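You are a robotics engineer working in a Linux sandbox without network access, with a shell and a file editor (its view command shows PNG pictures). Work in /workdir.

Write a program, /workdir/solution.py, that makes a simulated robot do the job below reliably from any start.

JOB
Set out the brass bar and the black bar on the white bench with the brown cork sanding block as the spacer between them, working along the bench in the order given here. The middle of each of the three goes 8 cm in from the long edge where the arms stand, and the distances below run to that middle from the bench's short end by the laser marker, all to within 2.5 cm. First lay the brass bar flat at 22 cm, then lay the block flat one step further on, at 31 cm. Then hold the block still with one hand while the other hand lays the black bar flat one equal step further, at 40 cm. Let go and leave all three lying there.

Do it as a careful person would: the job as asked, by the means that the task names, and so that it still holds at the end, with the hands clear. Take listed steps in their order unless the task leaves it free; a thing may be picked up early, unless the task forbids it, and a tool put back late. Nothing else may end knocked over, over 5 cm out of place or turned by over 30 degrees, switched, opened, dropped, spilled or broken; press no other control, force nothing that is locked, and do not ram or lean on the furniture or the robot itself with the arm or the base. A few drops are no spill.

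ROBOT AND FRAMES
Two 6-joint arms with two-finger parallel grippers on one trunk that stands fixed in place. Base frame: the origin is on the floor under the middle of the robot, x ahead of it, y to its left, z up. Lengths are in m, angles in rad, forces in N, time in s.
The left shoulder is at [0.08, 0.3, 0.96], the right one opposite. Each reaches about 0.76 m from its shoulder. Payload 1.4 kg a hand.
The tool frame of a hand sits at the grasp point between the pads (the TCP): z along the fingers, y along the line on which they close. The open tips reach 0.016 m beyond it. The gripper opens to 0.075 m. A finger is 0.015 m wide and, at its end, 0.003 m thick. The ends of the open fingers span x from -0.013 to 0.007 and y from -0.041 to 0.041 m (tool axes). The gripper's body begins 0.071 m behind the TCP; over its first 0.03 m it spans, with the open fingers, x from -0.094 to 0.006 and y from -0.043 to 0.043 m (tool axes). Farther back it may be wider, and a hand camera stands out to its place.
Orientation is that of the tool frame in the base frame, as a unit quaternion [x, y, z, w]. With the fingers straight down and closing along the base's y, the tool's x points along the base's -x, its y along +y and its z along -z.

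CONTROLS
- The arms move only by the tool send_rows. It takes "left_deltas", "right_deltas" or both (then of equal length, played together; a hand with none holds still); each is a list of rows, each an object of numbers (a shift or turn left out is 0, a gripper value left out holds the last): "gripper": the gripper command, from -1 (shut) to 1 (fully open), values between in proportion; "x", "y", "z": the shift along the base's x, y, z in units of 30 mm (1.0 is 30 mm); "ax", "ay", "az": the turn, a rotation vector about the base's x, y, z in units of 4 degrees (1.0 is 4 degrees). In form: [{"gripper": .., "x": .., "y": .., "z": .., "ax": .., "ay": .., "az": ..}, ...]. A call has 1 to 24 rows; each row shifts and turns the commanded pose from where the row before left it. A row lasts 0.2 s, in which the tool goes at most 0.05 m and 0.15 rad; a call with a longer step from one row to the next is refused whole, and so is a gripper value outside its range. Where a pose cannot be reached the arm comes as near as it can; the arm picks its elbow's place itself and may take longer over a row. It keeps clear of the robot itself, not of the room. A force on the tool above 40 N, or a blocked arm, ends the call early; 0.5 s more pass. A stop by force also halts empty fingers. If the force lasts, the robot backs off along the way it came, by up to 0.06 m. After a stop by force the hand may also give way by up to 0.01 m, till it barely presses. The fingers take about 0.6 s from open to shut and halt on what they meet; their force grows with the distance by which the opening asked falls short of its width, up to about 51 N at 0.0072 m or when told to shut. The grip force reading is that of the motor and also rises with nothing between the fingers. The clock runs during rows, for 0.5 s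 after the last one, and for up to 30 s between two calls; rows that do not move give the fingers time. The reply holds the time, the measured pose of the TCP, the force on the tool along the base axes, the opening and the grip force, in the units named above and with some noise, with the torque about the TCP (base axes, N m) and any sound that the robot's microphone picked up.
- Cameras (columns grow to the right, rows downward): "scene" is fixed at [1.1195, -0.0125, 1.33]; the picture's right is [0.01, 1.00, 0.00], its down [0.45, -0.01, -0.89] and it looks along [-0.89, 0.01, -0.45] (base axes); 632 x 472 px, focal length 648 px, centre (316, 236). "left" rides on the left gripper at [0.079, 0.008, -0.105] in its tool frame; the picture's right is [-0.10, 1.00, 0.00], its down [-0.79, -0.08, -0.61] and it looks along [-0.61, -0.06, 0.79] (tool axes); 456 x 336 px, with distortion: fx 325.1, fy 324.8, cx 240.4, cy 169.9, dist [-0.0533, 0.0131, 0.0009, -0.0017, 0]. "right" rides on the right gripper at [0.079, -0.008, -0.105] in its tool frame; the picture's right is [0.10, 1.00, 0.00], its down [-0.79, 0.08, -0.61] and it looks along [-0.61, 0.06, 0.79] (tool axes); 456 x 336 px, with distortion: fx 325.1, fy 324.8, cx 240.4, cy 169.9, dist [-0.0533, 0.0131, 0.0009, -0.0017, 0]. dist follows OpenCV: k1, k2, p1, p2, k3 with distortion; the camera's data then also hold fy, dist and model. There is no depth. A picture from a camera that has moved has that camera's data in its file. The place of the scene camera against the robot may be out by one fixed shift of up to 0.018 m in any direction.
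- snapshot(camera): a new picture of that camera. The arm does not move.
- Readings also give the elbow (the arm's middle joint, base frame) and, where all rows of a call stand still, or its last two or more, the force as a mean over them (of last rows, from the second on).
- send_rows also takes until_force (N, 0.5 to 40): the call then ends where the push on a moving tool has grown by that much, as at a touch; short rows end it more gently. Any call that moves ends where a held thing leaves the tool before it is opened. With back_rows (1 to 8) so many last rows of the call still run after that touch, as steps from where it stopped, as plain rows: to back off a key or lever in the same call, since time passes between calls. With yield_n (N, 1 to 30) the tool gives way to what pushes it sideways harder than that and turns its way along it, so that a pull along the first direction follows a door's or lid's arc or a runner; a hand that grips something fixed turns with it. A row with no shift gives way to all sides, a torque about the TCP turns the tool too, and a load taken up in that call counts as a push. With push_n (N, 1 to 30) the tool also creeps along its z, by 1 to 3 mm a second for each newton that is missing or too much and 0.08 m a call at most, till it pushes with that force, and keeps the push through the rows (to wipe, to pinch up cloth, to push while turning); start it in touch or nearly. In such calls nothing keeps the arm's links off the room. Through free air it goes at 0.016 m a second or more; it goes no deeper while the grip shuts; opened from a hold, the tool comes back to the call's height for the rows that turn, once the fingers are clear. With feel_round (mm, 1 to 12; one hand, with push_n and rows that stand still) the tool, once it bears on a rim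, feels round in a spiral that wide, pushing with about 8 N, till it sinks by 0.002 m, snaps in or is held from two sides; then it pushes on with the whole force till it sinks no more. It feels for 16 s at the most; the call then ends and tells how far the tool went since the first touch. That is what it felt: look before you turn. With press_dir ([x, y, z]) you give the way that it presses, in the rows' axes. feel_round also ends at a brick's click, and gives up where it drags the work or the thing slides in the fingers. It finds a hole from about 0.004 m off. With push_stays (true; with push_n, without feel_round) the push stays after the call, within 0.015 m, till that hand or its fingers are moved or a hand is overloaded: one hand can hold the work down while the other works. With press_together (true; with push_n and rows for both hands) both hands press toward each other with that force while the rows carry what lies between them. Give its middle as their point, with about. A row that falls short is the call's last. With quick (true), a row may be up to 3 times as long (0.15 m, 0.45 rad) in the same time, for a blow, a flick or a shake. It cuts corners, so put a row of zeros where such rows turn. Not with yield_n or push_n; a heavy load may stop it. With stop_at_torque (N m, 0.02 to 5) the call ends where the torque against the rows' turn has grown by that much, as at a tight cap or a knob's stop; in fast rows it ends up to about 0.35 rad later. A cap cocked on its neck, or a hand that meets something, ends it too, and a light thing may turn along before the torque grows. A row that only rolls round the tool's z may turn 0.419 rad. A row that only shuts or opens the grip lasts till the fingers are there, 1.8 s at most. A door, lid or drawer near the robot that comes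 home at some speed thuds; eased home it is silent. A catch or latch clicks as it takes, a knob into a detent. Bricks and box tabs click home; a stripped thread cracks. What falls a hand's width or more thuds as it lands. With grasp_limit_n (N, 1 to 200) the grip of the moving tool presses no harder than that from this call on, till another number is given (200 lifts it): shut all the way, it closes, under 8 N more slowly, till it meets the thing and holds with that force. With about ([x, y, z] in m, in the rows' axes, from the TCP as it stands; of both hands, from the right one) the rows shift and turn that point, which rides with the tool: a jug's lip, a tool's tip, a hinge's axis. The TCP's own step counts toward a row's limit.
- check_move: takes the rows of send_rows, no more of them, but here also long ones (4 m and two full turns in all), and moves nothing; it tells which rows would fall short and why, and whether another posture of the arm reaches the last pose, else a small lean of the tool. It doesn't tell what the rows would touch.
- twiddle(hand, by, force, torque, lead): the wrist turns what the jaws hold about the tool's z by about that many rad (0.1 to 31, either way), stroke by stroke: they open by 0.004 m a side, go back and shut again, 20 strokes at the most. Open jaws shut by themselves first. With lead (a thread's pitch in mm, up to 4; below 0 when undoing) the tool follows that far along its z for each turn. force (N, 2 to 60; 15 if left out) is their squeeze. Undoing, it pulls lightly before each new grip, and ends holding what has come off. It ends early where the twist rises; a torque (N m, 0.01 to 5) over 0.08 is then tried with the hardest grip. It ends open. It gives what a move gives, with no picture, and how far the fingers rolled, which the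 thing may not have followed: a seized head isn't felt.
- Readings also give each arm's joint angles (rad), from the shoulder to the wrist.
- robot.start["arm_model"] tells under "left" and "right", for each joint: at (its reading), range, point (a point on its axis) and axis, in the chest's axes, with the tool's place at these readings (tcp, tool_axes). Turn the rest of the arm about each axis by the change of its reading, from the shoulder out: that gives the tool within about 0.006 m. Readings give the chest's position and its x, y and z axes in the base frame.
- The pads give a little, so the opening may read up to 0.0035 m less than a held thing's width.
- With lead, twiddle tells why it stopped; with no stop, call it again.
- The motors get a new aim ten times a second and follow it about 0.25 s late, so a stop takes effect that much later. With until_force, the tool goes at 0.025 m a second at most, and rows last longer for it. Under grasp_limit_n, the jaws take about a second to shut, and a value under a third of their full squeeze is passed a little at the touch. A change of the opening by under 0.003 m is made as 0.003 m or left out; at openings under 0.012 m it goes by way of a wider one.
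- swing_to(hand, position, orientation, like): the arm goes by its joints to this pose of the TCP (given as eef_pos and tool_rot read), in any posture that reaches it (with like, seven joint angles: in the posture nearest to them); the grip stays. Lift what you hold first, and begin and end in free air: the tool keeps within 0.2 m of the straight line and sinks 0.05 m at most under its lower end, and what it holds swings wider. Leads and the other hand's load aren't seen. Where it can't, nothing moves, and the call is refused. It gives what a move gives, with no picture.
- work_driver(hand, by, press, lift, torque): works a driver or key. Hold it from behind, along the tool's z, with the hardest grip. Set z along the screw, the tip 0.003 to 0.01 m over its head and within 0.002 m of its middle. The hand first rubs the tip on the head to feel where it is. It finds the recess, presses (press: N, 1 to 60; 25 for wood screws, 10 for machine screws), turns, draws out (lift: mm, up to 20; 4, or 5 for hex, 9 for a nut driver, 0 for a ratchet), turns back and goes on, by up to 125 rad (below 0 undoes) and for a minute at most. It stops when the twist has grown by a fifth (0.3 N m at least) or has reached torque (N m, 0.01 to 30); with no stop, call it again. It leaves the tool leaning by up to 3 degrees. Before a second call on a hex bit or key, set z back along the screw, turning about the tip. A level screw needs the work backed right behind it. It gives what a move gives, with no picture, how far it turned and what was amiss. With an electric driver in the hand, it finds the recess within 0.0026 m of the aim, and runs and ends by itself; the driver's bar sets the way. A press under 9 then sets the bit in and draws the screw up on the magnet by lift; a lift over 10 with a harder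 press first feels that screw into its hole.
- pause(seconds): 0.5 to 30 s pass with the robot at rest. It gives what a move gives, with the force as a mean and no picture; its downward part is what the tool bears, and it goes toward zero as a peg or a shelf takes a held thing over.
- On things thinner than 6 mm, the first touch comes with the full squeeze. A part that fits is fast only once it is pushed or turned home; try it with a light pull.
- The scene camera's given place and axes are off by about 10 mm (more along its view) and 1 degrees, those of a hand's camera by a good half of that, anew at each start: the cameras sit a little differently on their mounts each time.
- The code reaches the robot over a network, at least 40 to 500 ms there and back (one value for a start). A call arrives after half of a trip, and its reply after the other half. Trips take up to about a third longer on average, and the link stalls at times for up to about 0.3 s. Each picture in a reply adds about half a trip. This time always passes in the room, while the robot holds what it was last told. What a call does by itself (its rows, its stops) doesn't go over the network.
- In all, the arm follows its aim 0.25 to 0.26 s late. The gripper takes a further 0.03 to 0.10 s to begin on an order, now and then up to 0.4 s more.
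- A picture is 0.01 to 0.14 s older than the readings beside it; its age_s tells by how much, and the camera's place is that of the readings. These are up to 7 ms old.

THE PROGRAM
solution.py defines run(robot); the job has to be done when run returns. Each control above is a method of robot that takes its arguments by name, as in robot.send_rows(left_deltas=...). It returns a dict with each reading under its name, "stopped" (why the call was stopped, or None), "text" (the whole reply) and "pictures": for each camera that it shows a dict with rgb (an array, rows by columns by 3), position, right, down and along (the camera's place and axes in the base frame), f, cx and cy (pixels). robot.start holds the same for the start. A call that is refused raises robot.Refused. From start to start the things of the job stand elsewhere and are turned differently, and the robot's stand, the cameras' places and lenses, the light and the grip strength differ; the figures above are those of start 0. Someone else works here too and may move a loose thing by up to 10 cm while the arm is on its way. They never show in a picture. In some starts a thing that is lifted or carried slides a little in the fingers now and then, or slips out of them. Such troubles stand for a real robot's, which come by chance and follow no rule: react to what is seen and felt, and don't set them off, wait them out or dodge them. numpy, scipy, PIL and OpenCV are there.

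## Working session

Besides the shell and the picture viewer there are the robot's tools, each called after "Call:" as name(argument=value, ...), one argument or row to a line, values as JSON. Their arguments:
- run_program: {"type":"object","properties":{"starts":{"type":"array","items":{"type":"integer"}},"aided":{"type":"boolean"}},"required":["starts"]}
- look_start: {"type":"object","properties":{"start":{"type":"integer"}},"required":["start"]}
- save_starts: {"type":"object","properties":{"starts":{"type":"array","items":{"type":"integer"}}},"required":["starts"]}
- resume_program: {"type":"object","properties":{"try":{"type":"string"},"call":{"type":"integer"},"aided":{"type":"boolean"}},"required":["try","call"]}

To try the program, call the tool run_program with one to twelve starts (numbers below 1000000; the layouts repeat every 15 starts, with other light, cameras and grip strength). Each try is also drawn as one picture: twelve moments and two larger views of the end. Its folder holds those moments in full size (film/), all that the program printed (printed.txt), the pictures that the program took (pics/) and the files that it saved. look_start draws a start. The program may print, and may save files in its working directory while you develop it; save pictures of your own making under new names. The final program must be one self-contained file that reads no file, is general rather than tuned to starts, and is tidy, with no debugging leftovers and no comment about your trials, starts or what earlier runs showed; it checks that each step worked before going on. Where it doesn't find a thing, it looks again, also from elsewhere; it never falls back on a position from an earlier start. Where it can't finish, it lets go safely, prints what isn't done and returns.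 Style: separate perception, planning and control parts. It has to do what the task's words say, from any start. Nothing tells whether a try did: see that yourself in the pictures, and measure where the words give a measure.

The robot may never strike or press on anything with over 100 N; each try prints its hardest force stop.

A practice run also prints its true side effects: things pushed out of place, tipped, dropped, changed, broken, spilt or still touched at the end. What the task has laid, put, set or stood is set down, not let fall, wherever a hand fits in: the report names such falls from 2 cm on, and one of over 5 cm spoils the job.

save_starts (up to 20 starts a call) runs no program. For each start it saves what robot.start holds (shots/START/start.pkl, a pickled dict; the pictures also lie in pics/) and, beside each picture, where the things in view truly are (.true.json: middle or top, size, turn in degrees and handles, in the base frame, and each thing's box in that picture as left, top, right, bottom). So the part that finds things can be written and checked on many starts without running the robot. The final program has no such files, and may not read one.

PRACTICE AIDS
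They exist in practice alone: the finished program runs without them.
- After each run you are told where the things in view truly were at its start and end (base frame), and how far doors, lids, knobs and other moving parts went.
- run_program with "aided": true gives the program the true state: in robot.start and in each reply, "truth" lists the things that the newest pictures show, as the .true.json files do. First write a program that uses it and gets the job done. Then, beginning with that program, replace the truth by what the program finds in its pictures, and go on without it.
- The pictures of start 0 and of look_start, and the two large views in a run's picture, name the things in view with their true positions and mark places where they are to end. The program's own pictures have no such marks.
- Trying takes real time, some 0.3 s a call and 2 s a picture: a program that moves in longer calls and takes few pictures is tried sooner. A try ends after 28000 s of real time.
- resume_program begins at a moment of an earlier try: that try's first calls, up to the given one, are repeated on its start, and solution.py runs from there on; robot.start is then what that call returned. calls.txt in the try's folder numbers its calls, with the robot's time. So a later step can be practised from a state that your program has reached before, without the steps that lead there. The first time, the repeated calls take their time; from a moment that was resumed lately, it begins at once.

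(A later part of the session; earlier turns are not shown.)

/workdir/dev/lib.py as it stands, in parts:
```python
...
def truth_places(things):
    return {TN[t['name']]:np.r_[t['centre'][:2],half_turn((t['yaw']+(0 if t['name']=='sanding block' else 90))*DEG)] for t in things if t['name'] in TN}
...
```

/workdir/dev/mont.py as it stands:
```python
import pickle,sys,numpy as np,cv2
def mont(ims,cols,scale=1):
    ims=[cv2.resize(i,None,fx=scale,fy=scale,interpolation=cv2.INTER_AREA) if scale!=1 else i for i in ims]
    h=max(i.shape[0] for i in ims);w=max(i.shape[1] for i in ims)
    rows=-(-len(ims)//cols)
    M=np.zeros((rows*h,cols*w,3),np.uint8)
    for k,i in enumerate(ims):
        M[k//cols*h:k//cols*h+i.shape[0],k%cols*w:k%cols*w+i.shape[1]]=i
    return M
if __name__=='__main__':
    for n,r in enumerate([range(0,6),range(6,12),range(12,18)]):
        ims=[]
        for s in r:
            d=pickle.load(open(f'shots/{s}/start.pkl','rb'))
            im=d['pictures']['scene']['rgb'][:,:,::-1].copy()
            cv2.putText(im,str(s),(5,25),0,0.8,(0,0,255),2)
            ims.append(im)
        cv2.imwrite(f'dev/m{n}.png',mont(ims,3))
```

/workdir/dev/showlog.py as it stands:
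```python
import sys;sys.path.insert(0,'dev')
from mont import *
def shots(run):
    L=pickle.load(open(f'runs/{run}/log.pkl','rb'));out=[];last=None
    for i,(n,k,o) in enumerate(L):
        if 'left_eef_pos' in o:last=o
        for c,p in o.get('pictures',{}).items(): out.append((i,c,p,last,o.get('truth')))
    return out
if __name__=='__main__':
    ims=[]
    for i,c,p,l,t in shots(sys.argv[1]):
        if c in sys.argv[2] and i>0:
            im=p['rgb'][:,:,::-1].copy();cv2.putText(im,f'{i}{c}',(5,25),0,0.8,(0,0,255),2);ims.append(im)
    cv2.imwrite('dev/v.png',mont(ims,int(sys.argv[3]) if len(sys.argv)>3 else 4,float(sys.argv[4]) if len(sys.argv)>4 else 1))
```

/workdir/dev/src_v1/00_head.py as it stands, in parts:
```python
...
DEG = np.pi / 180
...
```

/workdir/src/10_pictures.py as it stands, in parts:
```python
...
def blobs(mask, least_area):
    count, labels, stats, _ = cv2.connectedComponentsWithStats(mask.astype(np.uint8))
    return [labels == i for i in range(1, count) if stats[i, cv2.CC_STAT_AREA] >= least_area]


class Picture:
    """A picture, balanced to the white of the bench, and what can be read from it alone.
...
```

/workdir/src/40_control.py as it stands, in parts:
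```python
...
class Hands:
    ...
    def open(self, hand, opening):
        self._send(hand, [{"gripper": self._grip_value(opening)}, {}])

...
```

```bash
cd /workdir && cat src/40_control.py src/50_job.py; cat dev/harness.py
```

```text
# ======================================================================== control

SHIFT_UNIT, TURN_UNIT, MOST_ROWS = 0.030, 4 * DEG, 24
PRESS_STEP = 0.005


class Setback(Exception):
    """A step didn't work out and has to be taken again."""


class Hands:
    """Moves the arms to true poses, by way of the world's estimate of their errors.

    The joints are soft: a hand sent a little beyond what it touches presses on it lightly.  A touch
    is told by the tool no longer following its aim, as friction swamps the reading of the force.
    """

    def __init__(self, robot, world):
        self.robot, self.world = robot, world
        self.reading = robot.start
        self.pressed_to = {}

    def pose(self, hand):
        return self.world.tool(self.reading, hand)

    def opening(self, hand):
        return self.reading[hand + "_gripper_width"]

    def look(self, camera):
        picture = Picture(camera, self.robot.snapshot(camera=camera)["pictures"][camera])
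        return self.world.absorb(picture, self.reading)

    def _send(self, hand, rows):
        for first in range(0, len(rows), MOST_ROWS):
            self.reading = self.robot.send_rows(**{hand + "_deltas": rows[first:first + MOST_ROWS]})
            if self.reading["stopped"]:
                self.pressed_to.pop(hand, None)
                raise Setback(f"the {hand} hand was stopped ({self.reading['stopped']})")

    @staticmethod
    def _rows(delta, step, eased=True):
        """Rows that add up to the shift and turn in delta, none of them longer than step."""
        span = max(np.linalg.norm(delta[:3]) / step, np.linalg.norm(delta[3:]) / min(4 * step, 0.14))
        count = int(span * (np.pi / 2 if eased else 1.0)) + 1
        shares = np.linspace(0.0, 1.0, count + 1)
        shares = np.diff((1 - np.cos(np.pi * shares)) / 2 if eased else shares)
        units = delta / pose_spread(SHIFT_UNIT, TURN_UNIT)
        return [dict(zip(("x", "y", "z", "ax", "ay", "az"), (units * share).tolist())) for share in shares]

    @staticmethod
    def _grip_value(opening):
        return float(np.clip(2 * opening / FULL_OPENING - 1, -1.0, 1.0))

    def _aim(self, hand):
        """What the readings would show if nothing held the hand up."""
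        return self.pressed_to.get(hand) or read_pose(self.reading, hand)

    def _way_to(self, hand, pose):
        now, aim = self._aim(hand), self.world.reading_for(hand, pose)
        return np.r_[aim.p - now.p, turn_between(now.R, aim.R)]

    def move(self, hand, pose, step=0.04, opening=None):
        rows = self._rows(self._way_to(hand, pose), step)
        if opening is not None:
            rows[0]["gripper"] = self._grip_value(opening)
        self.pressed_to.pop(hand, None)
        self._send(hand, rows)

    def move_level(self, hand, pose, step):
        """Move to the pose, and make good the height that a reversal of the friction has cost."""
        self.move(hand, pose, step)
        if abs(self.pose(hand).p[2] - pose.p[2]) > 0.005:
            self.move(hand, pose, step)

    def settle(self, hand, pose, across=0.0015, otherwise=0.004):
        """Take up what the joints' friction has left of a move, most exactly across the fingers."""
        for _ in range(4):
            way = self._way_to(hand, pose)
            if (abs(way[:3] @ pose.R[:, 1]) < across and np.linalg.norm(way[:3]) < otherwise
                    and np.linalg.norm(way[3:]) < 1.5 * DEG):
                return
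            self.move(hand, pose, step=0.02)
        if np.linalg.norm(self._way_to(hand, pose)[:3]) > 0.012:
            raise Setback(f"the {hand} hand didn't get where it was sent")

    def travel(self, hand, pose, opening=None):
        """Take the empty hand to the pose, rising clear of the things first."""
        now = self.pose(hand)
        lacking = self.world.z + TRAVEL_HEIGHT - now.p[2]
        if lacking > 0.012:
            self.move(hand, Pose(now.p + UP * lacking - 0.3 * lacking * now.R[:, 2] * [1, 1, 0], now.R), step=0.025)
        self.move(hand, pose, opening=opening)
        if np.linalg.norm(self._way_to(hand, pose)[:3]) > 0.015:
            self.move(hand, pose)

    def _push(self, hand, way):
        self.pressed_to[hand] = nudged(self._aim(hand), way)
        self._send(hand, self._rows(way, 0.006, eased=False))

    def press(self, hand):
        """Set the aim a little lower; returns whether the tool has followed it."""
        before = self.pose(hand).p[2]
        self._push(hand, np.r_[-UP * PRESS_STEP, 0.0, 0.0, 0.0])
        return before - self.pose(hand).p[2] > PRESS_STEP / 3

    def lower(self, hand, pose, beyond=0.0):
        """Go down to the pose, and that far beyond, until something bears the hand; returns the height left."""
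        self._push(hand, self._way_to(hand, raised(pose, -beyond / 3)))
        for _ in range(5):
            if self.pose(hand).p[2] < pose.p[2] - beyond + 0.003 or not self.press(hand):
                break
        return self.pose(hand).p[2] - pose.p[2]

    def open(self, hand, opening):
        self._send(hand, [{"gripper": self._grip_value(opening)}, {}])

    def shut(self, hand):
        self._send(hand, [{"gripper": -1.0}, {}])

    def grips(self, hand, name):
        return -0.0055 < self.opening(hand) - SIZE[name][1] < 0.004 and self.reading[hand + "_finger_force"] > 5.0


# ======================================================================== the job

ORDER = (BRASS, BLOCK, BLACK)
GOOD_ENOUGH = 0.012
STILL_IN_PLACE = TOLERANCE - 0.008
WAITING_OFFSET = 0.08
BEYOND_BENCH = 0.018
MOST_ATTEMPTS = 16


def hands_for(name):
    """Both hands, the thing's own first."""
    return sorted(HANDS, key=lambda hand: hand != OWN_HAND[name])


class Job:
    def __init__(self, robot):
        self.world = World(robot.start)
        self.plan = Planner(self.world)
        self.hands = Hands(robot, self.world)
        self.in_hand = {}
        self.laid = []

    def say(self, text):
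        print(f"[{self.hands.reading['time_s']:5.1f} s] {text}")

    def where(self, name):
        from_edge, from_end = self.world.distances(self.world.place(name))
        return f"{100 * from_end:.1f} cm from the end and {100 * from_edge:.1f} cm from the edge"

    # ---- looking

    def look_from(self, hand, pose):
        if pose is None:
            return {}
        self.hands.travel(hand, pose, opening=FULL_OPENING)
        return self.hands.look(hand)

    def rest(self, hand):
        pose = self.plan.rest_pose(hand)
        if np.linalg.norm(self.hands.pose(hand).p - pose.p) > 0.03:
            self.hands.travel(hand, pose)

    def survey(self):
        """Find the bench's corner, and learn each arm's errors, from views that have to agree."""
        world, plan = self.world, self.plan
        self.hands.look("left")
        for shift in (0.0, -0.06, 0.08, -0.12):
            world.forget_bench()
            for from_edge, from_end, yaw in ((-0.03, 0.01, 0), (-0.04, 0.13, 25), (-0.01, 0.07, -15), (-0.02, 0.27, -10)):
                self.look_from("left", plan.overview_pose("left", from_edge, from_end + shift, yaw * DEG))
                if world.edges_seen[SHORT_END]:
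                    shift = 0.0
            if min(world.edges_seen.values()) >= 2:
                break
        else:
            raise Setback("the bench's corner wasn't found")
        self.rest("left")
        for from_edge, from_end, yaw in ((-0.04, 0.55, 0), (-0.03, 0.43, 25)):
            self.look_from("right", plan.overview_pose("right", from_edge, from_end, yaw * DEG))
        self.rest("right")

    def make_way_for(self, hand):
        for other in HANDS:
            if other != hand and other not in self.in_hand:
                self.rest(other)

    def look_at(self, name, hand, lean, place=None):
        """Bring the hand's camera to the thing, following it if it has moved; True once it is seen whole."""
        self.make_way_for(hand)
        for _ in range(3):
            place = self.world.place(name) if place is None else place
            seen = self.look_from(hand, self.plan.view_pose(hand, name, place, lean))
            moved = self.world.place(name) - place
            if seen.get(name) and np.linalg.norm(moved[:2]) < 0.02 and abs(half_turn(moved[2])) < 15 * DEG:
                return True
            if name not in seen:
                return False
            place = None
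        return False

    def find(self, name, hand, lean):
        """See the thing from close by: where it is thought to be, else wherever it shows."""
        world = self.world
        if name in world.known and self.look_at(name, hand, lean):
            return
        self.say(f"looking for the {name}")
        for searcher, pose in self.search_views(name):
            if pose is None:
                self.rest(hand)
                seen = self.hands.look("scene")
            else:
                self.make_way_for(searcher)
                seen = self.look_from(searcher, pose)
            if name in seen or name in world.hints:
                place = world.place(name) if name in seen else world.hints.pop(name)
                if self.look_at(name, hand, lean, place):
                    return
        raise Setback(f"the {name} wasn't found")

    def search_views(self, name):
        yield None, None
        stops = [("left", 0.06), ("left", 0.15), ("left", 0.24), ("left", 0.33),
                 ("right", 0.42), ("right", 0.51), ("right", 0.60), ("right", 0.69)]
        last = self.world.distances(self.world.place(name))[1] if name in self.world.known else FROM_END[name]
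        for from_edge in (0.02, 0.10, -0.05):
            for hand, from_end in sorted(stops, key=lambda stop: abs(stop[1] - last)):
                pose = self.plan.overview_pose(hand, from_edge, from_end, height=0.13)
                if pose is not None:
                    yield hand, pose

    # ---- handling

    def take(self, name, grasp):
        """From a view of the thing, close the fingers on it; returns the grasp as it turned out."""
        hands, plan, hand = self.hands, self.plan, grasp.hand
        planned = self.world.place(name)
        hands.move(hand, raised(plan.hover_pose(name, grasp, planned), 0.008), step=0.03)
        seen = hands.look(hand)
        place = self.world.place(name)
        if name not in seen or np.linalg.norm((place - planned)[:2]) > 0.015 or abs(half_turn(place[2] - planned[2])) > 8 * DEG:
            raise Setback(f"the {name} is no longer under the hand")
        place[2] = planned[2] + half_turn(place[2] - planned[2])
        hover, pick = plan.hover_pose(name, grasp, place), plan.grasp_pose(grasp, place)
        hands.move(hand, hover, step=0.01, opening=grasp.opening)
        hands.settle(hand, hover, across=0.0012 if name == BLOCK else 0.0025, otherwise=0.006)
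        left_over = hands.lower(hand, pick, beyond=0.0 if name == BLOCK else BEYOND_BENCH)
        if left_over > 0.008:
            raise Setback(f"the fingers met something {1000 * left_over:.0f} mm above the grip on the {name}")
        hands.shut(hand)
        if not hands.grips(hand, name):
            found = hands.opening(hand)
            hands.open(hand, grasp.opening)
            raise Setback(f"the fingers closed to {1000 * found:.0f} mm and missed the {name}")
        self.in_hand[hand] = name
        tool = hands.pose(hand).p
        return grasp._replace(along=(tool - [*place[:2], 0.0]) @ heading(place[2]), height=tool[2] - self.world.z)

    def carry(self, name, grasp, path):
        """Follow the path with the thing in the hand, checking the grip after each leg."""
        hands, hand = self.hands, grasp.hand
        self.world.held.add(name)
        try:
            for pose in path:
                hands.move_level(hand, pose, step=0.02)
                if not hands.grips(hand, name):
                    break
            else:
                hands.settle(hand, path[-1], across=0.003, otherwise=0.005)
        except Setback:
            if hands.grips(hand, name):
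                raise
        if not hands.grips(hand, name):
            self.release(hand)
            raise Setback(f"the {name} slipped out of the fingers")

    def set_down(self, hand, pose):
        """Lower what the hand holds until the bench bears it, and let go."""
        self.hands.lower(hand, pose, beyond=BEYOND_BENCH)
        self.release(hand)

    def release(self, hand):
        name = self.in_hand.pop(hand)
        self.hands.open(hand, RELEASE_OPENING[name])
        tool = self.hands.pose(hand)
        if name in self.world.held:
            across = tool.R[:, 1]
            self.world.let_go(name, np.r_[tool.p[:2], np.arctan2(-across[0], across[1])])
        self.hands.move_level(hand, raised(tool, SIZE[name][2] + 0.016), step=0.015)

    def pick_up(self, name, target, hands):
        """Find the thing and grip it so that it can be laid at the target; returns the grasp."""
        grasp = self.plan.grasp(name, target, hands)
        hand = grasp.hand if grasp else hands[0]
        self.find(name, hand, grasp.lean if grasp else BEST_LEAN[name] * DEG)
        self.hands.look("scene")
        grasp = self.plan.grasp(name, target, [hand])
        if grasp is None or self.plan.in_the_way(name, target):
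            raise Setback(f"no clear way to take the {name} where it goes")
        return self.take(name, grasp)

    def transfer(self, name, target):
        """Pick the thing up and lay it at the target; returns the hand that did so."""
        grasp = self.pick_up(name, target, hands_for(name))
        lay = self.plan.laying_pose(grasp, target)
        self.carry(name, grasp, self.plan.carry_path(name, grasp, self.hands.pose(grasp.hand), lay))
        self.set_down(grasp.hand, lay)
        self.world.let_go(name, target)
        return grasp.hand

    def park(self, name):
        """Move the thing to a free place from which its own hand can take it to its goal."""
        self.say(f"moving the {name} aside")
        plan = self.plan
        for place in plan.parking_places(name)[:40]:
            if plan.grasp(name, self.world.goal(name), [OWN_HAND[name]], place) and plan.grasp(name, place, hands_for(name)):
                self.transfer(name, place)
                return
        raise Setback(f"no free place for the {name}")

    def hold_block(self):
        if not self.look_at(BLOCK, "left", 20 * DEG) or self.world.miss(BLOCK) > STILL_IN_PLACE:
            raise Setback("the block is no longer where it was laid")
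        grasp = self.plan.holding_grasp()
        if grasp is None:
            raise Setback("the block can't be reached to hold it")
        self.take(BLOCK, grasp)
        self.hands.lower("left", self.hands.pose("left"), beyond=0.012)
        self.say("holding the block")

    def lay_beside_held_block(self):
        """Bring the black bar near, hold the block with the left hand, and lay the bar with the right."""
        world, plan, hands = self.world, self.plan, self.hands
        if not plan.grasp(BLACK, world.goal(BLACK), ["right"]) and plan.grasp(BLACK, world.place(BLACK), ["left"]):
            self.park(BLACK)
        grasp = self.pick_up(BLACK, world.goal(BLACK), ["right"])
        waiting = plan.laying_pose(grasp, world.on_bench(FROM_EDGE, FROM_END[BLACK] + WAITING_OFFSET))
        self.carry(BLACK, grasp, plan.carry_path(BLACK, grasp, hands.pose("right"), waiting))
        self.hold_block()
        lay = plan.swayed(plan.laying_pose(grasp, world.goal(BLACK)), "right")
        self.carry(BLACK, grasp, [raised(lay, 0.016)])
        self.set_down("right", lay)
        world.let_go(BLACK, world.goal(BLACK))
        hands.move("right", raised(waiting, 0.045), step=0.02)
        still_held = hands.grips("left", BLOCK)
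        self.release("left")
        if not still_held:
            raise Setback("the block wasn't held throughout")
        return "right"

    def lay(self, name):
        """One step of the job, with a look at the result; raises Setback unless the thing lies right."""
        world = self.world
        if name not in world.known:
            self.find(name, OWN_HAND[name], BEST_LEAN[name] * DEG)
        for other in self.plan.in_the_way(name, world.goal(name)):
            self.park(other)
        hand = self.lay_beside_held_block() if name == BLACK else self.transfer(name, world.goal(name))
        self.find(name, hand, 20 * DEG)
        self.say(f"the {name} lies {self.where(name)}")
        if world.miss(name) > GOOD_ENOUGH:
            raise Setback(f"the {name} is {1000 * world.miss(name):.0f} mm off")
        self.laid.append(name)

    def free_hands(self):
        """Set down whatever a hand still holds, right where it is, and take both hands clear."""
        for hand in ("right", "left"):
            if hand in self.in_hand:
                name, tool = self.in_hand[hand], self.hands.pose(hand)
                if name in self.world.held:
                    self.set_down(hand, raised(tool, self.world.z + TIP_REACH - tool.p[2]))
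                else:
                    self.release(hand)
            self.rest(hand)

    def check_row(self):
        """Look at the row; the first thing that is no longer in place undoes the steps from it on."""
        seen = self.hands.look("scene")
        for index, name in enumerate(list(self.laid)):
            if not seen.get(name) or self.world.miss(name) > GOOD_ENOUGH:
                self.find(name, OWN_HAND[name], 20 * DEG)
            if self.world.miss(name) > STILL_IN_PLACE:
                self.say(f"the {name} has been moved to {self.where(name)}")
                del self.laid[index:]
                return

    def work(self):
        surveyed = False
        for _ in range(MOST_ATTEMPTS):
            try:
                self.free_hands()
                if not surveyed:
                    self.survey()
                    surveyed = True
                self.check_row()
                if len(self.laid) == len(ORDER):
                    return
                self.lay(ORDER[len(self.laid)])
            except Setback as setback:
                self.say(setback)


def run(robot):
    job = Job(robot)
    try:
        job.work()
    except (Setback, robot.Refused) as trouble:
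        job.say(f"giving up: {trouble}")
    job.free_hands()
    for name in ORDER:
        job.say(f"{name}: {job.where(name)}" if name in job.laid else f"NOT DONE: the {name} isn't laid")


# ---------------- dev harness
import pickle as _pk
_run=run
class _Spy:
    def __init__(s,r): s._r=r;s.start=r.start;s.Refused=r.Refused;s.log=[('start',{},dict(r.start))];s.txt=open('trace.txt','w');s.last=r.start
    def __getattr__(s,name):
        def f(**k):
            o=getattr(s._r,name)(**k)
            s.log.append((name,k,{a:(dict((c,dict(p)) for c,p in b.items()) if a=='pictures' else b) for a,b in dict(o).items()}))
            import inspect
            who='/'.join(fr.function for fr in inspect.stack(0)[1:6][::-1] if fr.function not in('_send',))
            if name=='send_rows':
                h='left' if 'left_deltas' in k else 'right';rows=k[h+'_deltas']
                d=np.array([sum(r.get(a,0) for r in rows) for a in 'xyz'])*30
                m=(np.array(o[h+'_eef_pos'])-s.last[h+'_eef_pos'])*1000
                t=_JOB[0].world.tool(o,h)
                print(len(s.log)-1,o['time_s'],who,h,'n',len(rows),'cmd',d.round(1),'got',m.round(1),'true',(t.p*1000).round(1),'lean %.0f'%(np.arccos(-t.R[2,2])/DEG),'F',o[h+'_wrist_force'],'w',o[h+'_gripper_width'],o[h+'_finger_force'],k.get('until_force',''),(o['stopped'] or '')[:90],file=s.txt,flush=True)
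                s.last=o
            else: print(len(s.log)-1,who,k,file=s.txt,flush=True)
            return o
        return f
_JOB=[]
PROBE=True
def run(robot):
    np.set_printoptions(suppress=True)
    spy=_Spy(robot)
    i0=Job.__init__
    def init(self,r):_JOB.append(self);i0(self,r)
    Job.__init__=init
    l0=Hands.look
    TN={'brass bar':BRASS,'sanding block':BLOCK,'black aluminium bar':BLACK}
    def look(self,c):
        seen=l0(self,c);W=self.world
        T={TN[t['name']]:np.r_[t['centre'][:2],half_turn((t['yaw']+(0 if t['name']=='sanding block' else 90))*DEG)] for t in spy.log[-1][2].get('truth',[]) if t['name'] in TN}
        print('      seen',(W.x[W.at['bench']]*[1000,1000,57.3,1000]).round(1),list(W.edges_seen.values()),' | '.join(f"{n[:5]}{int(seen[n])} {(W.place(n)*[1000,1000,57.3]).round()} e{((W.place(n)-T[n])*[1000,1000,57.3]).round() if n in T else ''}" for n in seen),'hints',list(W.hints),file=spy.txt,flush=True)
        return seen
    Hands.look=look
    r0=Job.release
    def release(self,hand):
        if PROBE and hand=='right' and len(self.in_hand)==2:
            for c in ('scene','left','right'):spy.snapshot(camera=c)
            o=robot.check_move(right_deltas=[{'y':0.1,'z':0.01}]*20)
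            print('CHECK',o['text'][:600] if isinstance(o,dict) else o)
        r0(self,hand)
    Job.release=release
    s0=Job.say
    def say(self,t):s0(self,t);print('>>>',t,file=spy.txt,flush=True)
    Job.say=say
    try:_run(spy)
    finally:_pk.dump(spy.log,open('log.pkl','wb'))
```

```bash
cd /workdir && ls; ls tries 2>/dev/null | tail -40; ls dev; cat dev/lib.py dev/moves.py dev/t9.py dev/t11.py dev/pick.py
```

```text
dev
pics
runs
shots
solution.py
src
start0
base.py
build.sh
e1.py
e2.py
e3.py
harness.py
kin.py
lib.py
m0.png
m1.png
m2.png
m3.png
mont.py
moves.py
obs.pkl
pick.py
rows100.json
showlog.py
src_v1
t1.py
t10.py
t11.py
t2.py
t3.py
t4.py
t5.py
t6.py
t7.py
t8.py
t9.py
v.png
v1.png
v_005_start1.png
v_005_start10.png
v_005_start13.png
v_005_start6.png
import sys,glob,pickle,json,time
sys.path.insert(0,'/workdir/dev')
from showlog import shots
from mont import mont
src=''.join(open(f).read() for f in sorted(glob.glob('/workdir/src/*.py')))
exec(compile(src,'src','exec'))
np.set_printoptions(precision=3,suppress=True,linewidth=170)
TN={'brass bar':BRASS,'sanding block':BLOCK,'black aluminium bar':BLACK}
def truth_places(things):
    return {TN[t['name']]:np.r_[t['centre'][:2],half_turn((t['yaw']+(0 if t['name']=='sanding block' else 90))*DEG)] for t in things if t['name'] in TN}
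def redistort(P,ideal):
    return P.pixels(Pose(np.zeros(3),np.eye(3)),np.column_stack([ideal/P.f,np.ones(len(ideal))]))
import sys,pickle,numpy as np
TN={'brass bar':'brass','sanding block':'block','black aluminium bar':'black'}
for run in sys.argv[1:]:
    L=pickle.load(open(f'runs/{run}/log.pkl','rb'));last={};print('==',run)
    for i,(n,k,o) in enumerate(L):
        for t in o.get('truth',[]):
            if t['name'] in TN:
                c=np.r_[np.array(t['centre'])*1000,t['yaw']]
                if t['name'] in last and np.abs(c-last[t['name']]).max()>2.5:
                    h='left' if 'left_deltas' in k else 'right'
                    print(i,n[:4],TN[t['name']],last[t['name']].round(),'->',c.round(),h[0],o.get(h+'_gripper_width'),np.round(np.array(o.get(h+'_eef_pos',0))*1000),(o.get('stopped') or '')[:80],'HEARD' if 'heard' in o.get('text','') else '')
                    last[t['name']]=c
                last.setdefault(t['name'],c)
exec(open('dev/lib.py').read())
L=pickle.load(open('runs/006_start1/log.pkl','rb'))
W=World(L[0][2]);W.x[W.at['bench']]=[0.35,0.34,0,0.875];P=Planner(W)
for xe in (0.30,0.35,0.40):
  for ye in (0.29,0.39):
    W.x[W.at['bench']]=[xe,ye,0,0.875]
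    W.x[W.at[BLOCK]]=W.goal(BLOCK)
    h=P.holding_grasp()
    hp=P.hand_at('left',P.grasp_pose(h,W.goal(BLOCK)),0.062)
    out=[]
    for lean in range(10,56,5):
        g=Grasp('right',lean*DEG,-0.005,tip_depth(lean*DEG),0.04,0)
        lay=P.swayed(P.laying_pose(g,W.goal(BLACK)),'right')
        out.append('%d:%.0f%s'%(lean,1000*min(P.gap(P.hand_at('right',raised(lay,dz),0.028),hp) for dz in (0,0.01,0.02)),'' if W.reaches('right',lay) else 'x'))
    print(xe,ye,round(h.lean/DEG),h.along,*out)
import glob
for s in range(15):
    T=json.load(open(glob.glob(f'shots/{s}/pics/*scene.true.json')[0]))
    T=T if isinstance(T,list) else T.get('things',T)
    br=[t for t in T if 'brush' in t['name']]
    tp=truth_places(T)
    xe,ye=(br[0]['centre'][0]-0.292,br[0]['centre'][1]+0.61) if br else (0,0)
    print(s,round(xe,3),round(ye,3),{k[:5]:(round(v[0]-xe,3),round(ye-v[1],3)) for k,v in tp.items()})
exec(open('dev/lib.py').read())
L=pickle.load(open('runs/006_start1/log.pkl','rb'))
W=World(L[0][2]);arm=W.arms['left']
for e in (0.335,0.7,0.9,1.0):
  arm.limits[2,0]=e
  print('elbow',e)
  for z in (0.892,0.945):
    for y in (0.3,0.1,0.03,-0.02):
      row=[]
      for lean in (10,20,30,40,45,50,55,60):
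        xs=[x for x in np.arange(0.36,0.8,0.005) if arm.inverse(Pose(np.array([x,y,z]),tool_axes(0,lean*DEG))) is not None]
        row.append('%d:%s'%(lean,'%.3f'%max(xs) if xs else '  -  '))
      print(' z',z,'y',y,*row)
import sys;sys.path.insert(0,'dev')
from showlog import *
want=[int(a) for a in sys.argv[2].split(',')]
ims=[]
for i,c,p,l,t in shots(sys.argv[1]):
    if i in want:
        im=p['rgb'][:,:,::-1].copy();cv2.putText(im,f'{i}{c}',(5,25),0,0.8,(0,0,255),2);ims.append(im)
cv2.imwrite('dev/v.png',mont(ims,int(sys.argv[3]) if len(sys.argv)>3 else 3,float(sys.argv[4]) if len(sys.argv)>4 else 1))
```

```bash
cd /workdir && export OMP_NUM_THREADS=1 OPENBLAS_NUM_THREADS=1 && cat > dev/t12.py <<'E'
exec(open('dev/lib.py').read())
import glob
def layout(s):
    T=json.load(open(glob.glob(f'shots/{s}/pics/*scene.true.json')[0]))
    T=T if isinstance(T,list) else T.get('things',T)
    br=[t for t in T if 'brush' in t['name']]
    return (br[0]['centre'][0]-0.292,br[0]['centre'][1]+0.61) if br else (0,0),truth_places(T),T
if __name__=='__main__':
  for s in range(20):
    (xe,ye),tp,T=layout(s)
    print(s,round(xe,3),round(ye,3),{k[:5]:(round(v[0],3),round(v[1],3),round(v[2]/DEG),'|',round(v[0]-xe,3),round(ye-v[1],3)) for k,v in tp.items()})
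  for t in T: print(t)
E
python3 dev/t12.py | sed 's/np.float64//g'; ls runs
```

```text
0 0.35 0.29 {'brass': ((0.509), (0.174), 0, '|', (0.159), (0.116)), 'cork ': ((0.577), (0.1), 0, '|', (0.227), (0.19)), 'black': ((0.542), (-0.143), 0, '|', (0.192), (0.433))}
1 0.35 0.34 {'brass': ((0.562), (0.239), 0, '|', (0.212), (0.101)), 'cork ': ((0.578), (0.126), 0, '|', (0.228), (0.214)), 'black': ((0.531), (-0.077), 0, '|', (0.181), (0.417))}
2 0.35 0.34 {'brass': ((0.525), (0.226), 0, '|', (0.175), (0.114)), 'cork ': ((0.573), (0.122), 0, '|', (0.223), (0.218)), 'black': ((0.504), (-0.105), 0, '|', (0.154), (0.445))}
3 0.35 0.39 {'brass': ((0.541), (0.266), 0, '|', (0.191), (0.124)), 'cork ': ((0.6), (0.189), 0, '|', (0.25), (0.201)), 'black': ((0.561), (-0.189), 0, '|', (0.211), (0.579))}
4 0.35 0.39 {'brass': ((0.536), (0.267), 0, '|', (0.186), (0.123)), 'cork ': ((0.573), (0.167), 0, '|', (0.223), (0.223)), 'black': ((0.523), (-0.063), 0, '|', (0.173), (0.453))}
5 0.4 0.34 {'brass': ((0.557), (0.241), 0, '|', (0.157), (0.099)), 'cork ': ((0.631), (0.126), 0, '|', (0.231), (0.214)), 'black': ((0.557), (-0.145), 0, '|', (0.157), (0.485))}
6 0.3 0.34 {'brass': ((0.532), (0.225), 0, '|', (0.232), (0.115)), 'cork ': ((0.557), (0.117), 0, '|', (0.257), (0.223)), 'black': ((0.514), (-0.213), 0, '|', (0.214), (0.553))}
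7 0.35 0.34 {'brass': ((0.553), (0.237), 0, '|', (0.203), (0.103)), 'cork ': ((0.576), (0.14), 0, '|', (0.226), (0.2)), 'black': ((0.531), (-0.288), 0, '|', (0.181), (0.628))}
8 0.35 0.34 {'brass': ((0.506), (0.217), 0, '|', (0.156), (0.123)), 'cork ': ((0.555), (0.144), 0, '|', (0.205), (0.196)), 'black': ((0.522), (-0.274), 0, '|', (0.172), (0.614))}
9 0.3 0.34 {'brass': ((0.524), (0.22), 0, '|', (0.224), (0.12)), 'cork ': ((0.552), (0.137), 0, '|', (0.252), (0.203)), 'black': ((0.508), (-0.111), 0, '|', (0.208), (0.451))}
10 0.35 0.39 {'brass': ((0.516), (0.292), 0, '|', (0.166), (0.098)), 'cork ': ((0.594), (0.184), 0, '|', (0.244), (0.206)), 'black': ((0.541), (-0.186), 0, '|', (0.191), (0.576))}
11 0.4 0.39 {'brass': ((0.531), (0.296), 0, '|', (0.131), (0.094)), 'cork ': ((0.589), (0.186), 0, '|', (0.189), (0.204)), 'black': ((0.533), (-0.214), 0, '|', (0.133), (0.604))}
12 0.4 0.39 {'brass': ((0.583), (0.273), 0, '|', (0.183), (0.117)), 'cork ': ((0.633), (0.182), 0, '|', (0.233), (0.208)), 'black': ((0.595), (-0.183), 0, '|', (0.195), (0.573))}
13 0.3 0.34 {'brass': ((0.414), (0.248), 0, '|', (0.114), (0.092)), 'cork ': ((0.439), (0.123), 0, '|', (0.139), (0.217)), 'black': ((0.407), (-0.142), 0, '|', (0.107), (0.482))}
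14 0.35 0.34 {'brass': ((0.573), (0.214), 0, '|', (0.223), (0.126)), 'cork ': ((0.625), (0.114), 0, '|', (0.275), (0.226)), 'black': ((0.591), (-0.102), 0, '|', (0.241), (0.442))}
15 0.35 0.29 {'brass': ((0.509), (0.174), 0, '|', (0.159), (0.116)), 'cork ': ((0.577), (0.1), 0, '|', (0.227), (0.19)), 'black': ((0.542), (-0.143), 0, '|', (0.192), (0.433))}
16 0.35 0.34 {'brass': ((0.562), (0.239), 0, '|', (0.212), (0.101)), 'cork ': ((0.578), (0.126), 0, '|', (0.228), (0.214)), 'black': ((0.531), (-0.077), 0, '|', (0.181), (0.417))}
17 0.35 0.34 {'brass': ((0.525), (0.226), 0, '|', (0.175), (0.114)), 'cork ': ((0.573), (0.122), 0, '|', (0.223), (0.218)), 'black': ((0.504), (-0.105), 0, '|', (0.154), (0.445))}
18 0.35 0.39 {'brass': ((0.541), (0.266), 0, '|', (0.191), (0.124)), 'cork ': ((0.6), (0.189), 0, '|', (0.25), (0.201)), 'black': ((0.561), (-0.189), 0, '|', (0.211), (0.579))}
19 0.35 0.39 {'brass': ((0.536), (0.267), 0, '|', (0.186), (0.123)), 'cork ': ((0.573), (0.167), 0, '|', (0.223), (0.223)), 'black': ((0.523), (-0.063), 0, '|', (0.173), (0.453))}
{'name': 'brass bar', 'centre': [0.536, 0.267, 0.878], 'size': [0.013, 0.07, 0.006], 'yaw': -90.0, 'tilt': 0, 'foot_top_z': [0.875, 0.881], 'box': [428, 395, 453, 437]}
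{'name': 'sanding block', 'centre': [0.573, 0.167, 0.89], 'size': [0.11, 0.062, 0.03], 'yaw': 0.0, 'tilt': 0, 'foot_top_z': [0.875, 0.905], 'box': [271, 362, 373, 452]}
{'name': 'black aluminium bar', 'centre': [0.523, -0.063, 0.878], 'size': [0.013, 0.07, 0.006], 'yaw': -90.0, 'tilt': 0, 'foot_top_z': [0.875, 0.881], 'box': [115, 345, 162, 375]}
{'name': 'bench brush', 'centre': [0.642, -0.22, 0.914], 'size': [0.284, 0.036, 0.078], 'yaw': -87.0, 'tilt': 0, 'foot_top_z': [0.875, 0.953], 'handles': [[0.638, -0.136, 0.938]], 'box': [0, 321, 54, 347]}
002_start1
003_start13
004_start5
005_start1
005_start10
005_start13
005_start6
006_start1
007_start1
007_start5
008_start0
008_start12
008_start13
008_start14
008_start5
008_start6
009_start14
010_start14
011_start14
012_start14
012_start5
```

View /workdir/start0/pics/000_scene.png

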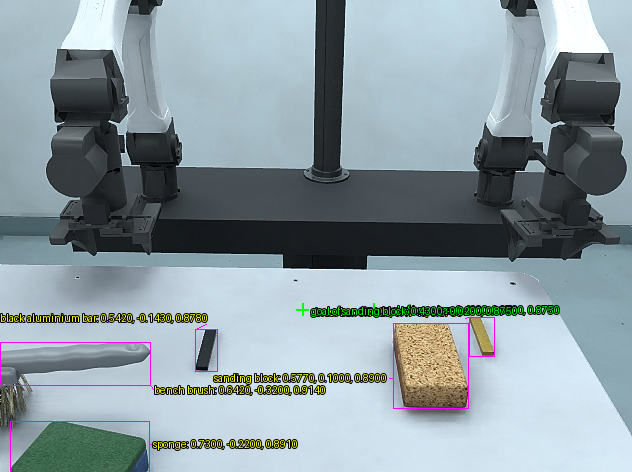

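```bash
cd /workdir && export OMP_NUM_THREADS=1 OPENBLAS_NUM_THREADS=1 && cat dev/showlog.py && cat > dev/t13.py <<'E'
exec(open('dev/lib.py').read())
for i,c,p,l,t in shots('008_start5'):
    if i==64:
        P=Picture(c,p)
        im=p['rgb'][:,:,::-1].copy()
        w=np.clip(P.warmth*800+60,0,255).astype(np.uint8)
        cv2.imwrite('dev/v.png',np.hstack([im,cv2.cvtColor(w,cv2.COLOR_GRAY2BGR)]))
        m=(P.warmth>0.06)&(P.light>0.7)
        for b in blobs(m,60):
            r,cc=np.nonzero(b);print(len(r),r.mean(),cc.mean(),'warmth',np.percentile(P.warmth[b],[10,50,90]),'light',np.median(P.light[b]),np.median(p['rgb'][b],axis=0),np.median(P.red[b]),np.median(P.green[b]),np.median(P.blue[b]))
        print(np.percentile(P.warmth[P.light>0.8],[1,10,50,90,99]))
E
python3 dev/t13.py; for r in 005_start1 005_start10 005_start6 007_start1 007_start5 008_start0 008_start12 008_start13 008_start5 008_start6; do python3 dev/moves.py $r | grep -E "==|0\.07[0-9]* " | cut -c1-130 | head -8; done
```

```text
import sys;sys.path.insert(0,'dev')
from mont import *
def shots(run):
    L=pickle.load(open(f'runs/{run}/log.pkl','rb'));out=[];last=None
    for i,(n,k,o) in enumerate(L):
        if 'left_eef_pos' in o:last=o
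        for c,p in o.get('pictures',{}).items(): out.append((i,c,p,last,o.get('truth')))
    return out
if __name__=='__main__':
    ims=[]
    for i,c,p,l,t in shots(sys.argv[1]):
        if c in sys.argv[2] and i>0:
            im=p['rgb'][:,:,::-1].copy();cv2.putText(im,f'{i}{c}',(5,25),0,0.8,(0,0,255),2);ims.append(im)
    cv2.imwrite('dev/v.png',mont(ims,int(sys.argv[3]) if len(sys.argv)>3 else 4,float(sys.argv[4]) if len(sys.argv)>4 else 1))
1507 92.43795620437956 228.43729263437294 warmth [0.116 0.163 0.223] light 0.9406963 [255. 254. 211.] 0.99543905 1.0118846 0.8174918
924 183.19264069264068 291.1569264069264 warmth [0.178 0.413 0.447] light 0.7838198 [254. 202. 145.] 0.9883715 0.80334526 0.5599444
90 251.5 180.2888888888889 warmth [0.068 0.134 0.285] light 0.7959573 [242.5 199.5 199. ] 0.9242413 0.77123046 0.74654865
161 264.0124223602484 191.944099378882 warmth [0.07  0.158 0.28 ] light 0.83498293 [242. 207. 209.] 0.93497694 0.798287 0.7783742
[-0.078 -0.005  0.011  0.015  0.161]
== 005_start1
== 005_start10
== 005_start6
52 send black [ 514. -213.  878.  -90.] -> [ 553. -133.  878. -106.] r 0.0751 [330. -65. 958.]  
== 007_start1
== 007_start5
== 008_start0
== 008_start12
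71 send black [ 595. -183.  878.  -90.] -> [ 608. -117.  878.  -89.] r 0.0749 [ 592. -181.  920.]  
== 008_start13
136 send block [381.  26. 891.   0.] -> [379.  29. 890.   1.] l 0.075 [417.  25. 897.]  
== 008_start5
24 send brass [557. 241. 878. -90.] -> [ 520.  291.  878. -102.] l 0.0749 [558. 238. 926.]  
== 008_start6
```

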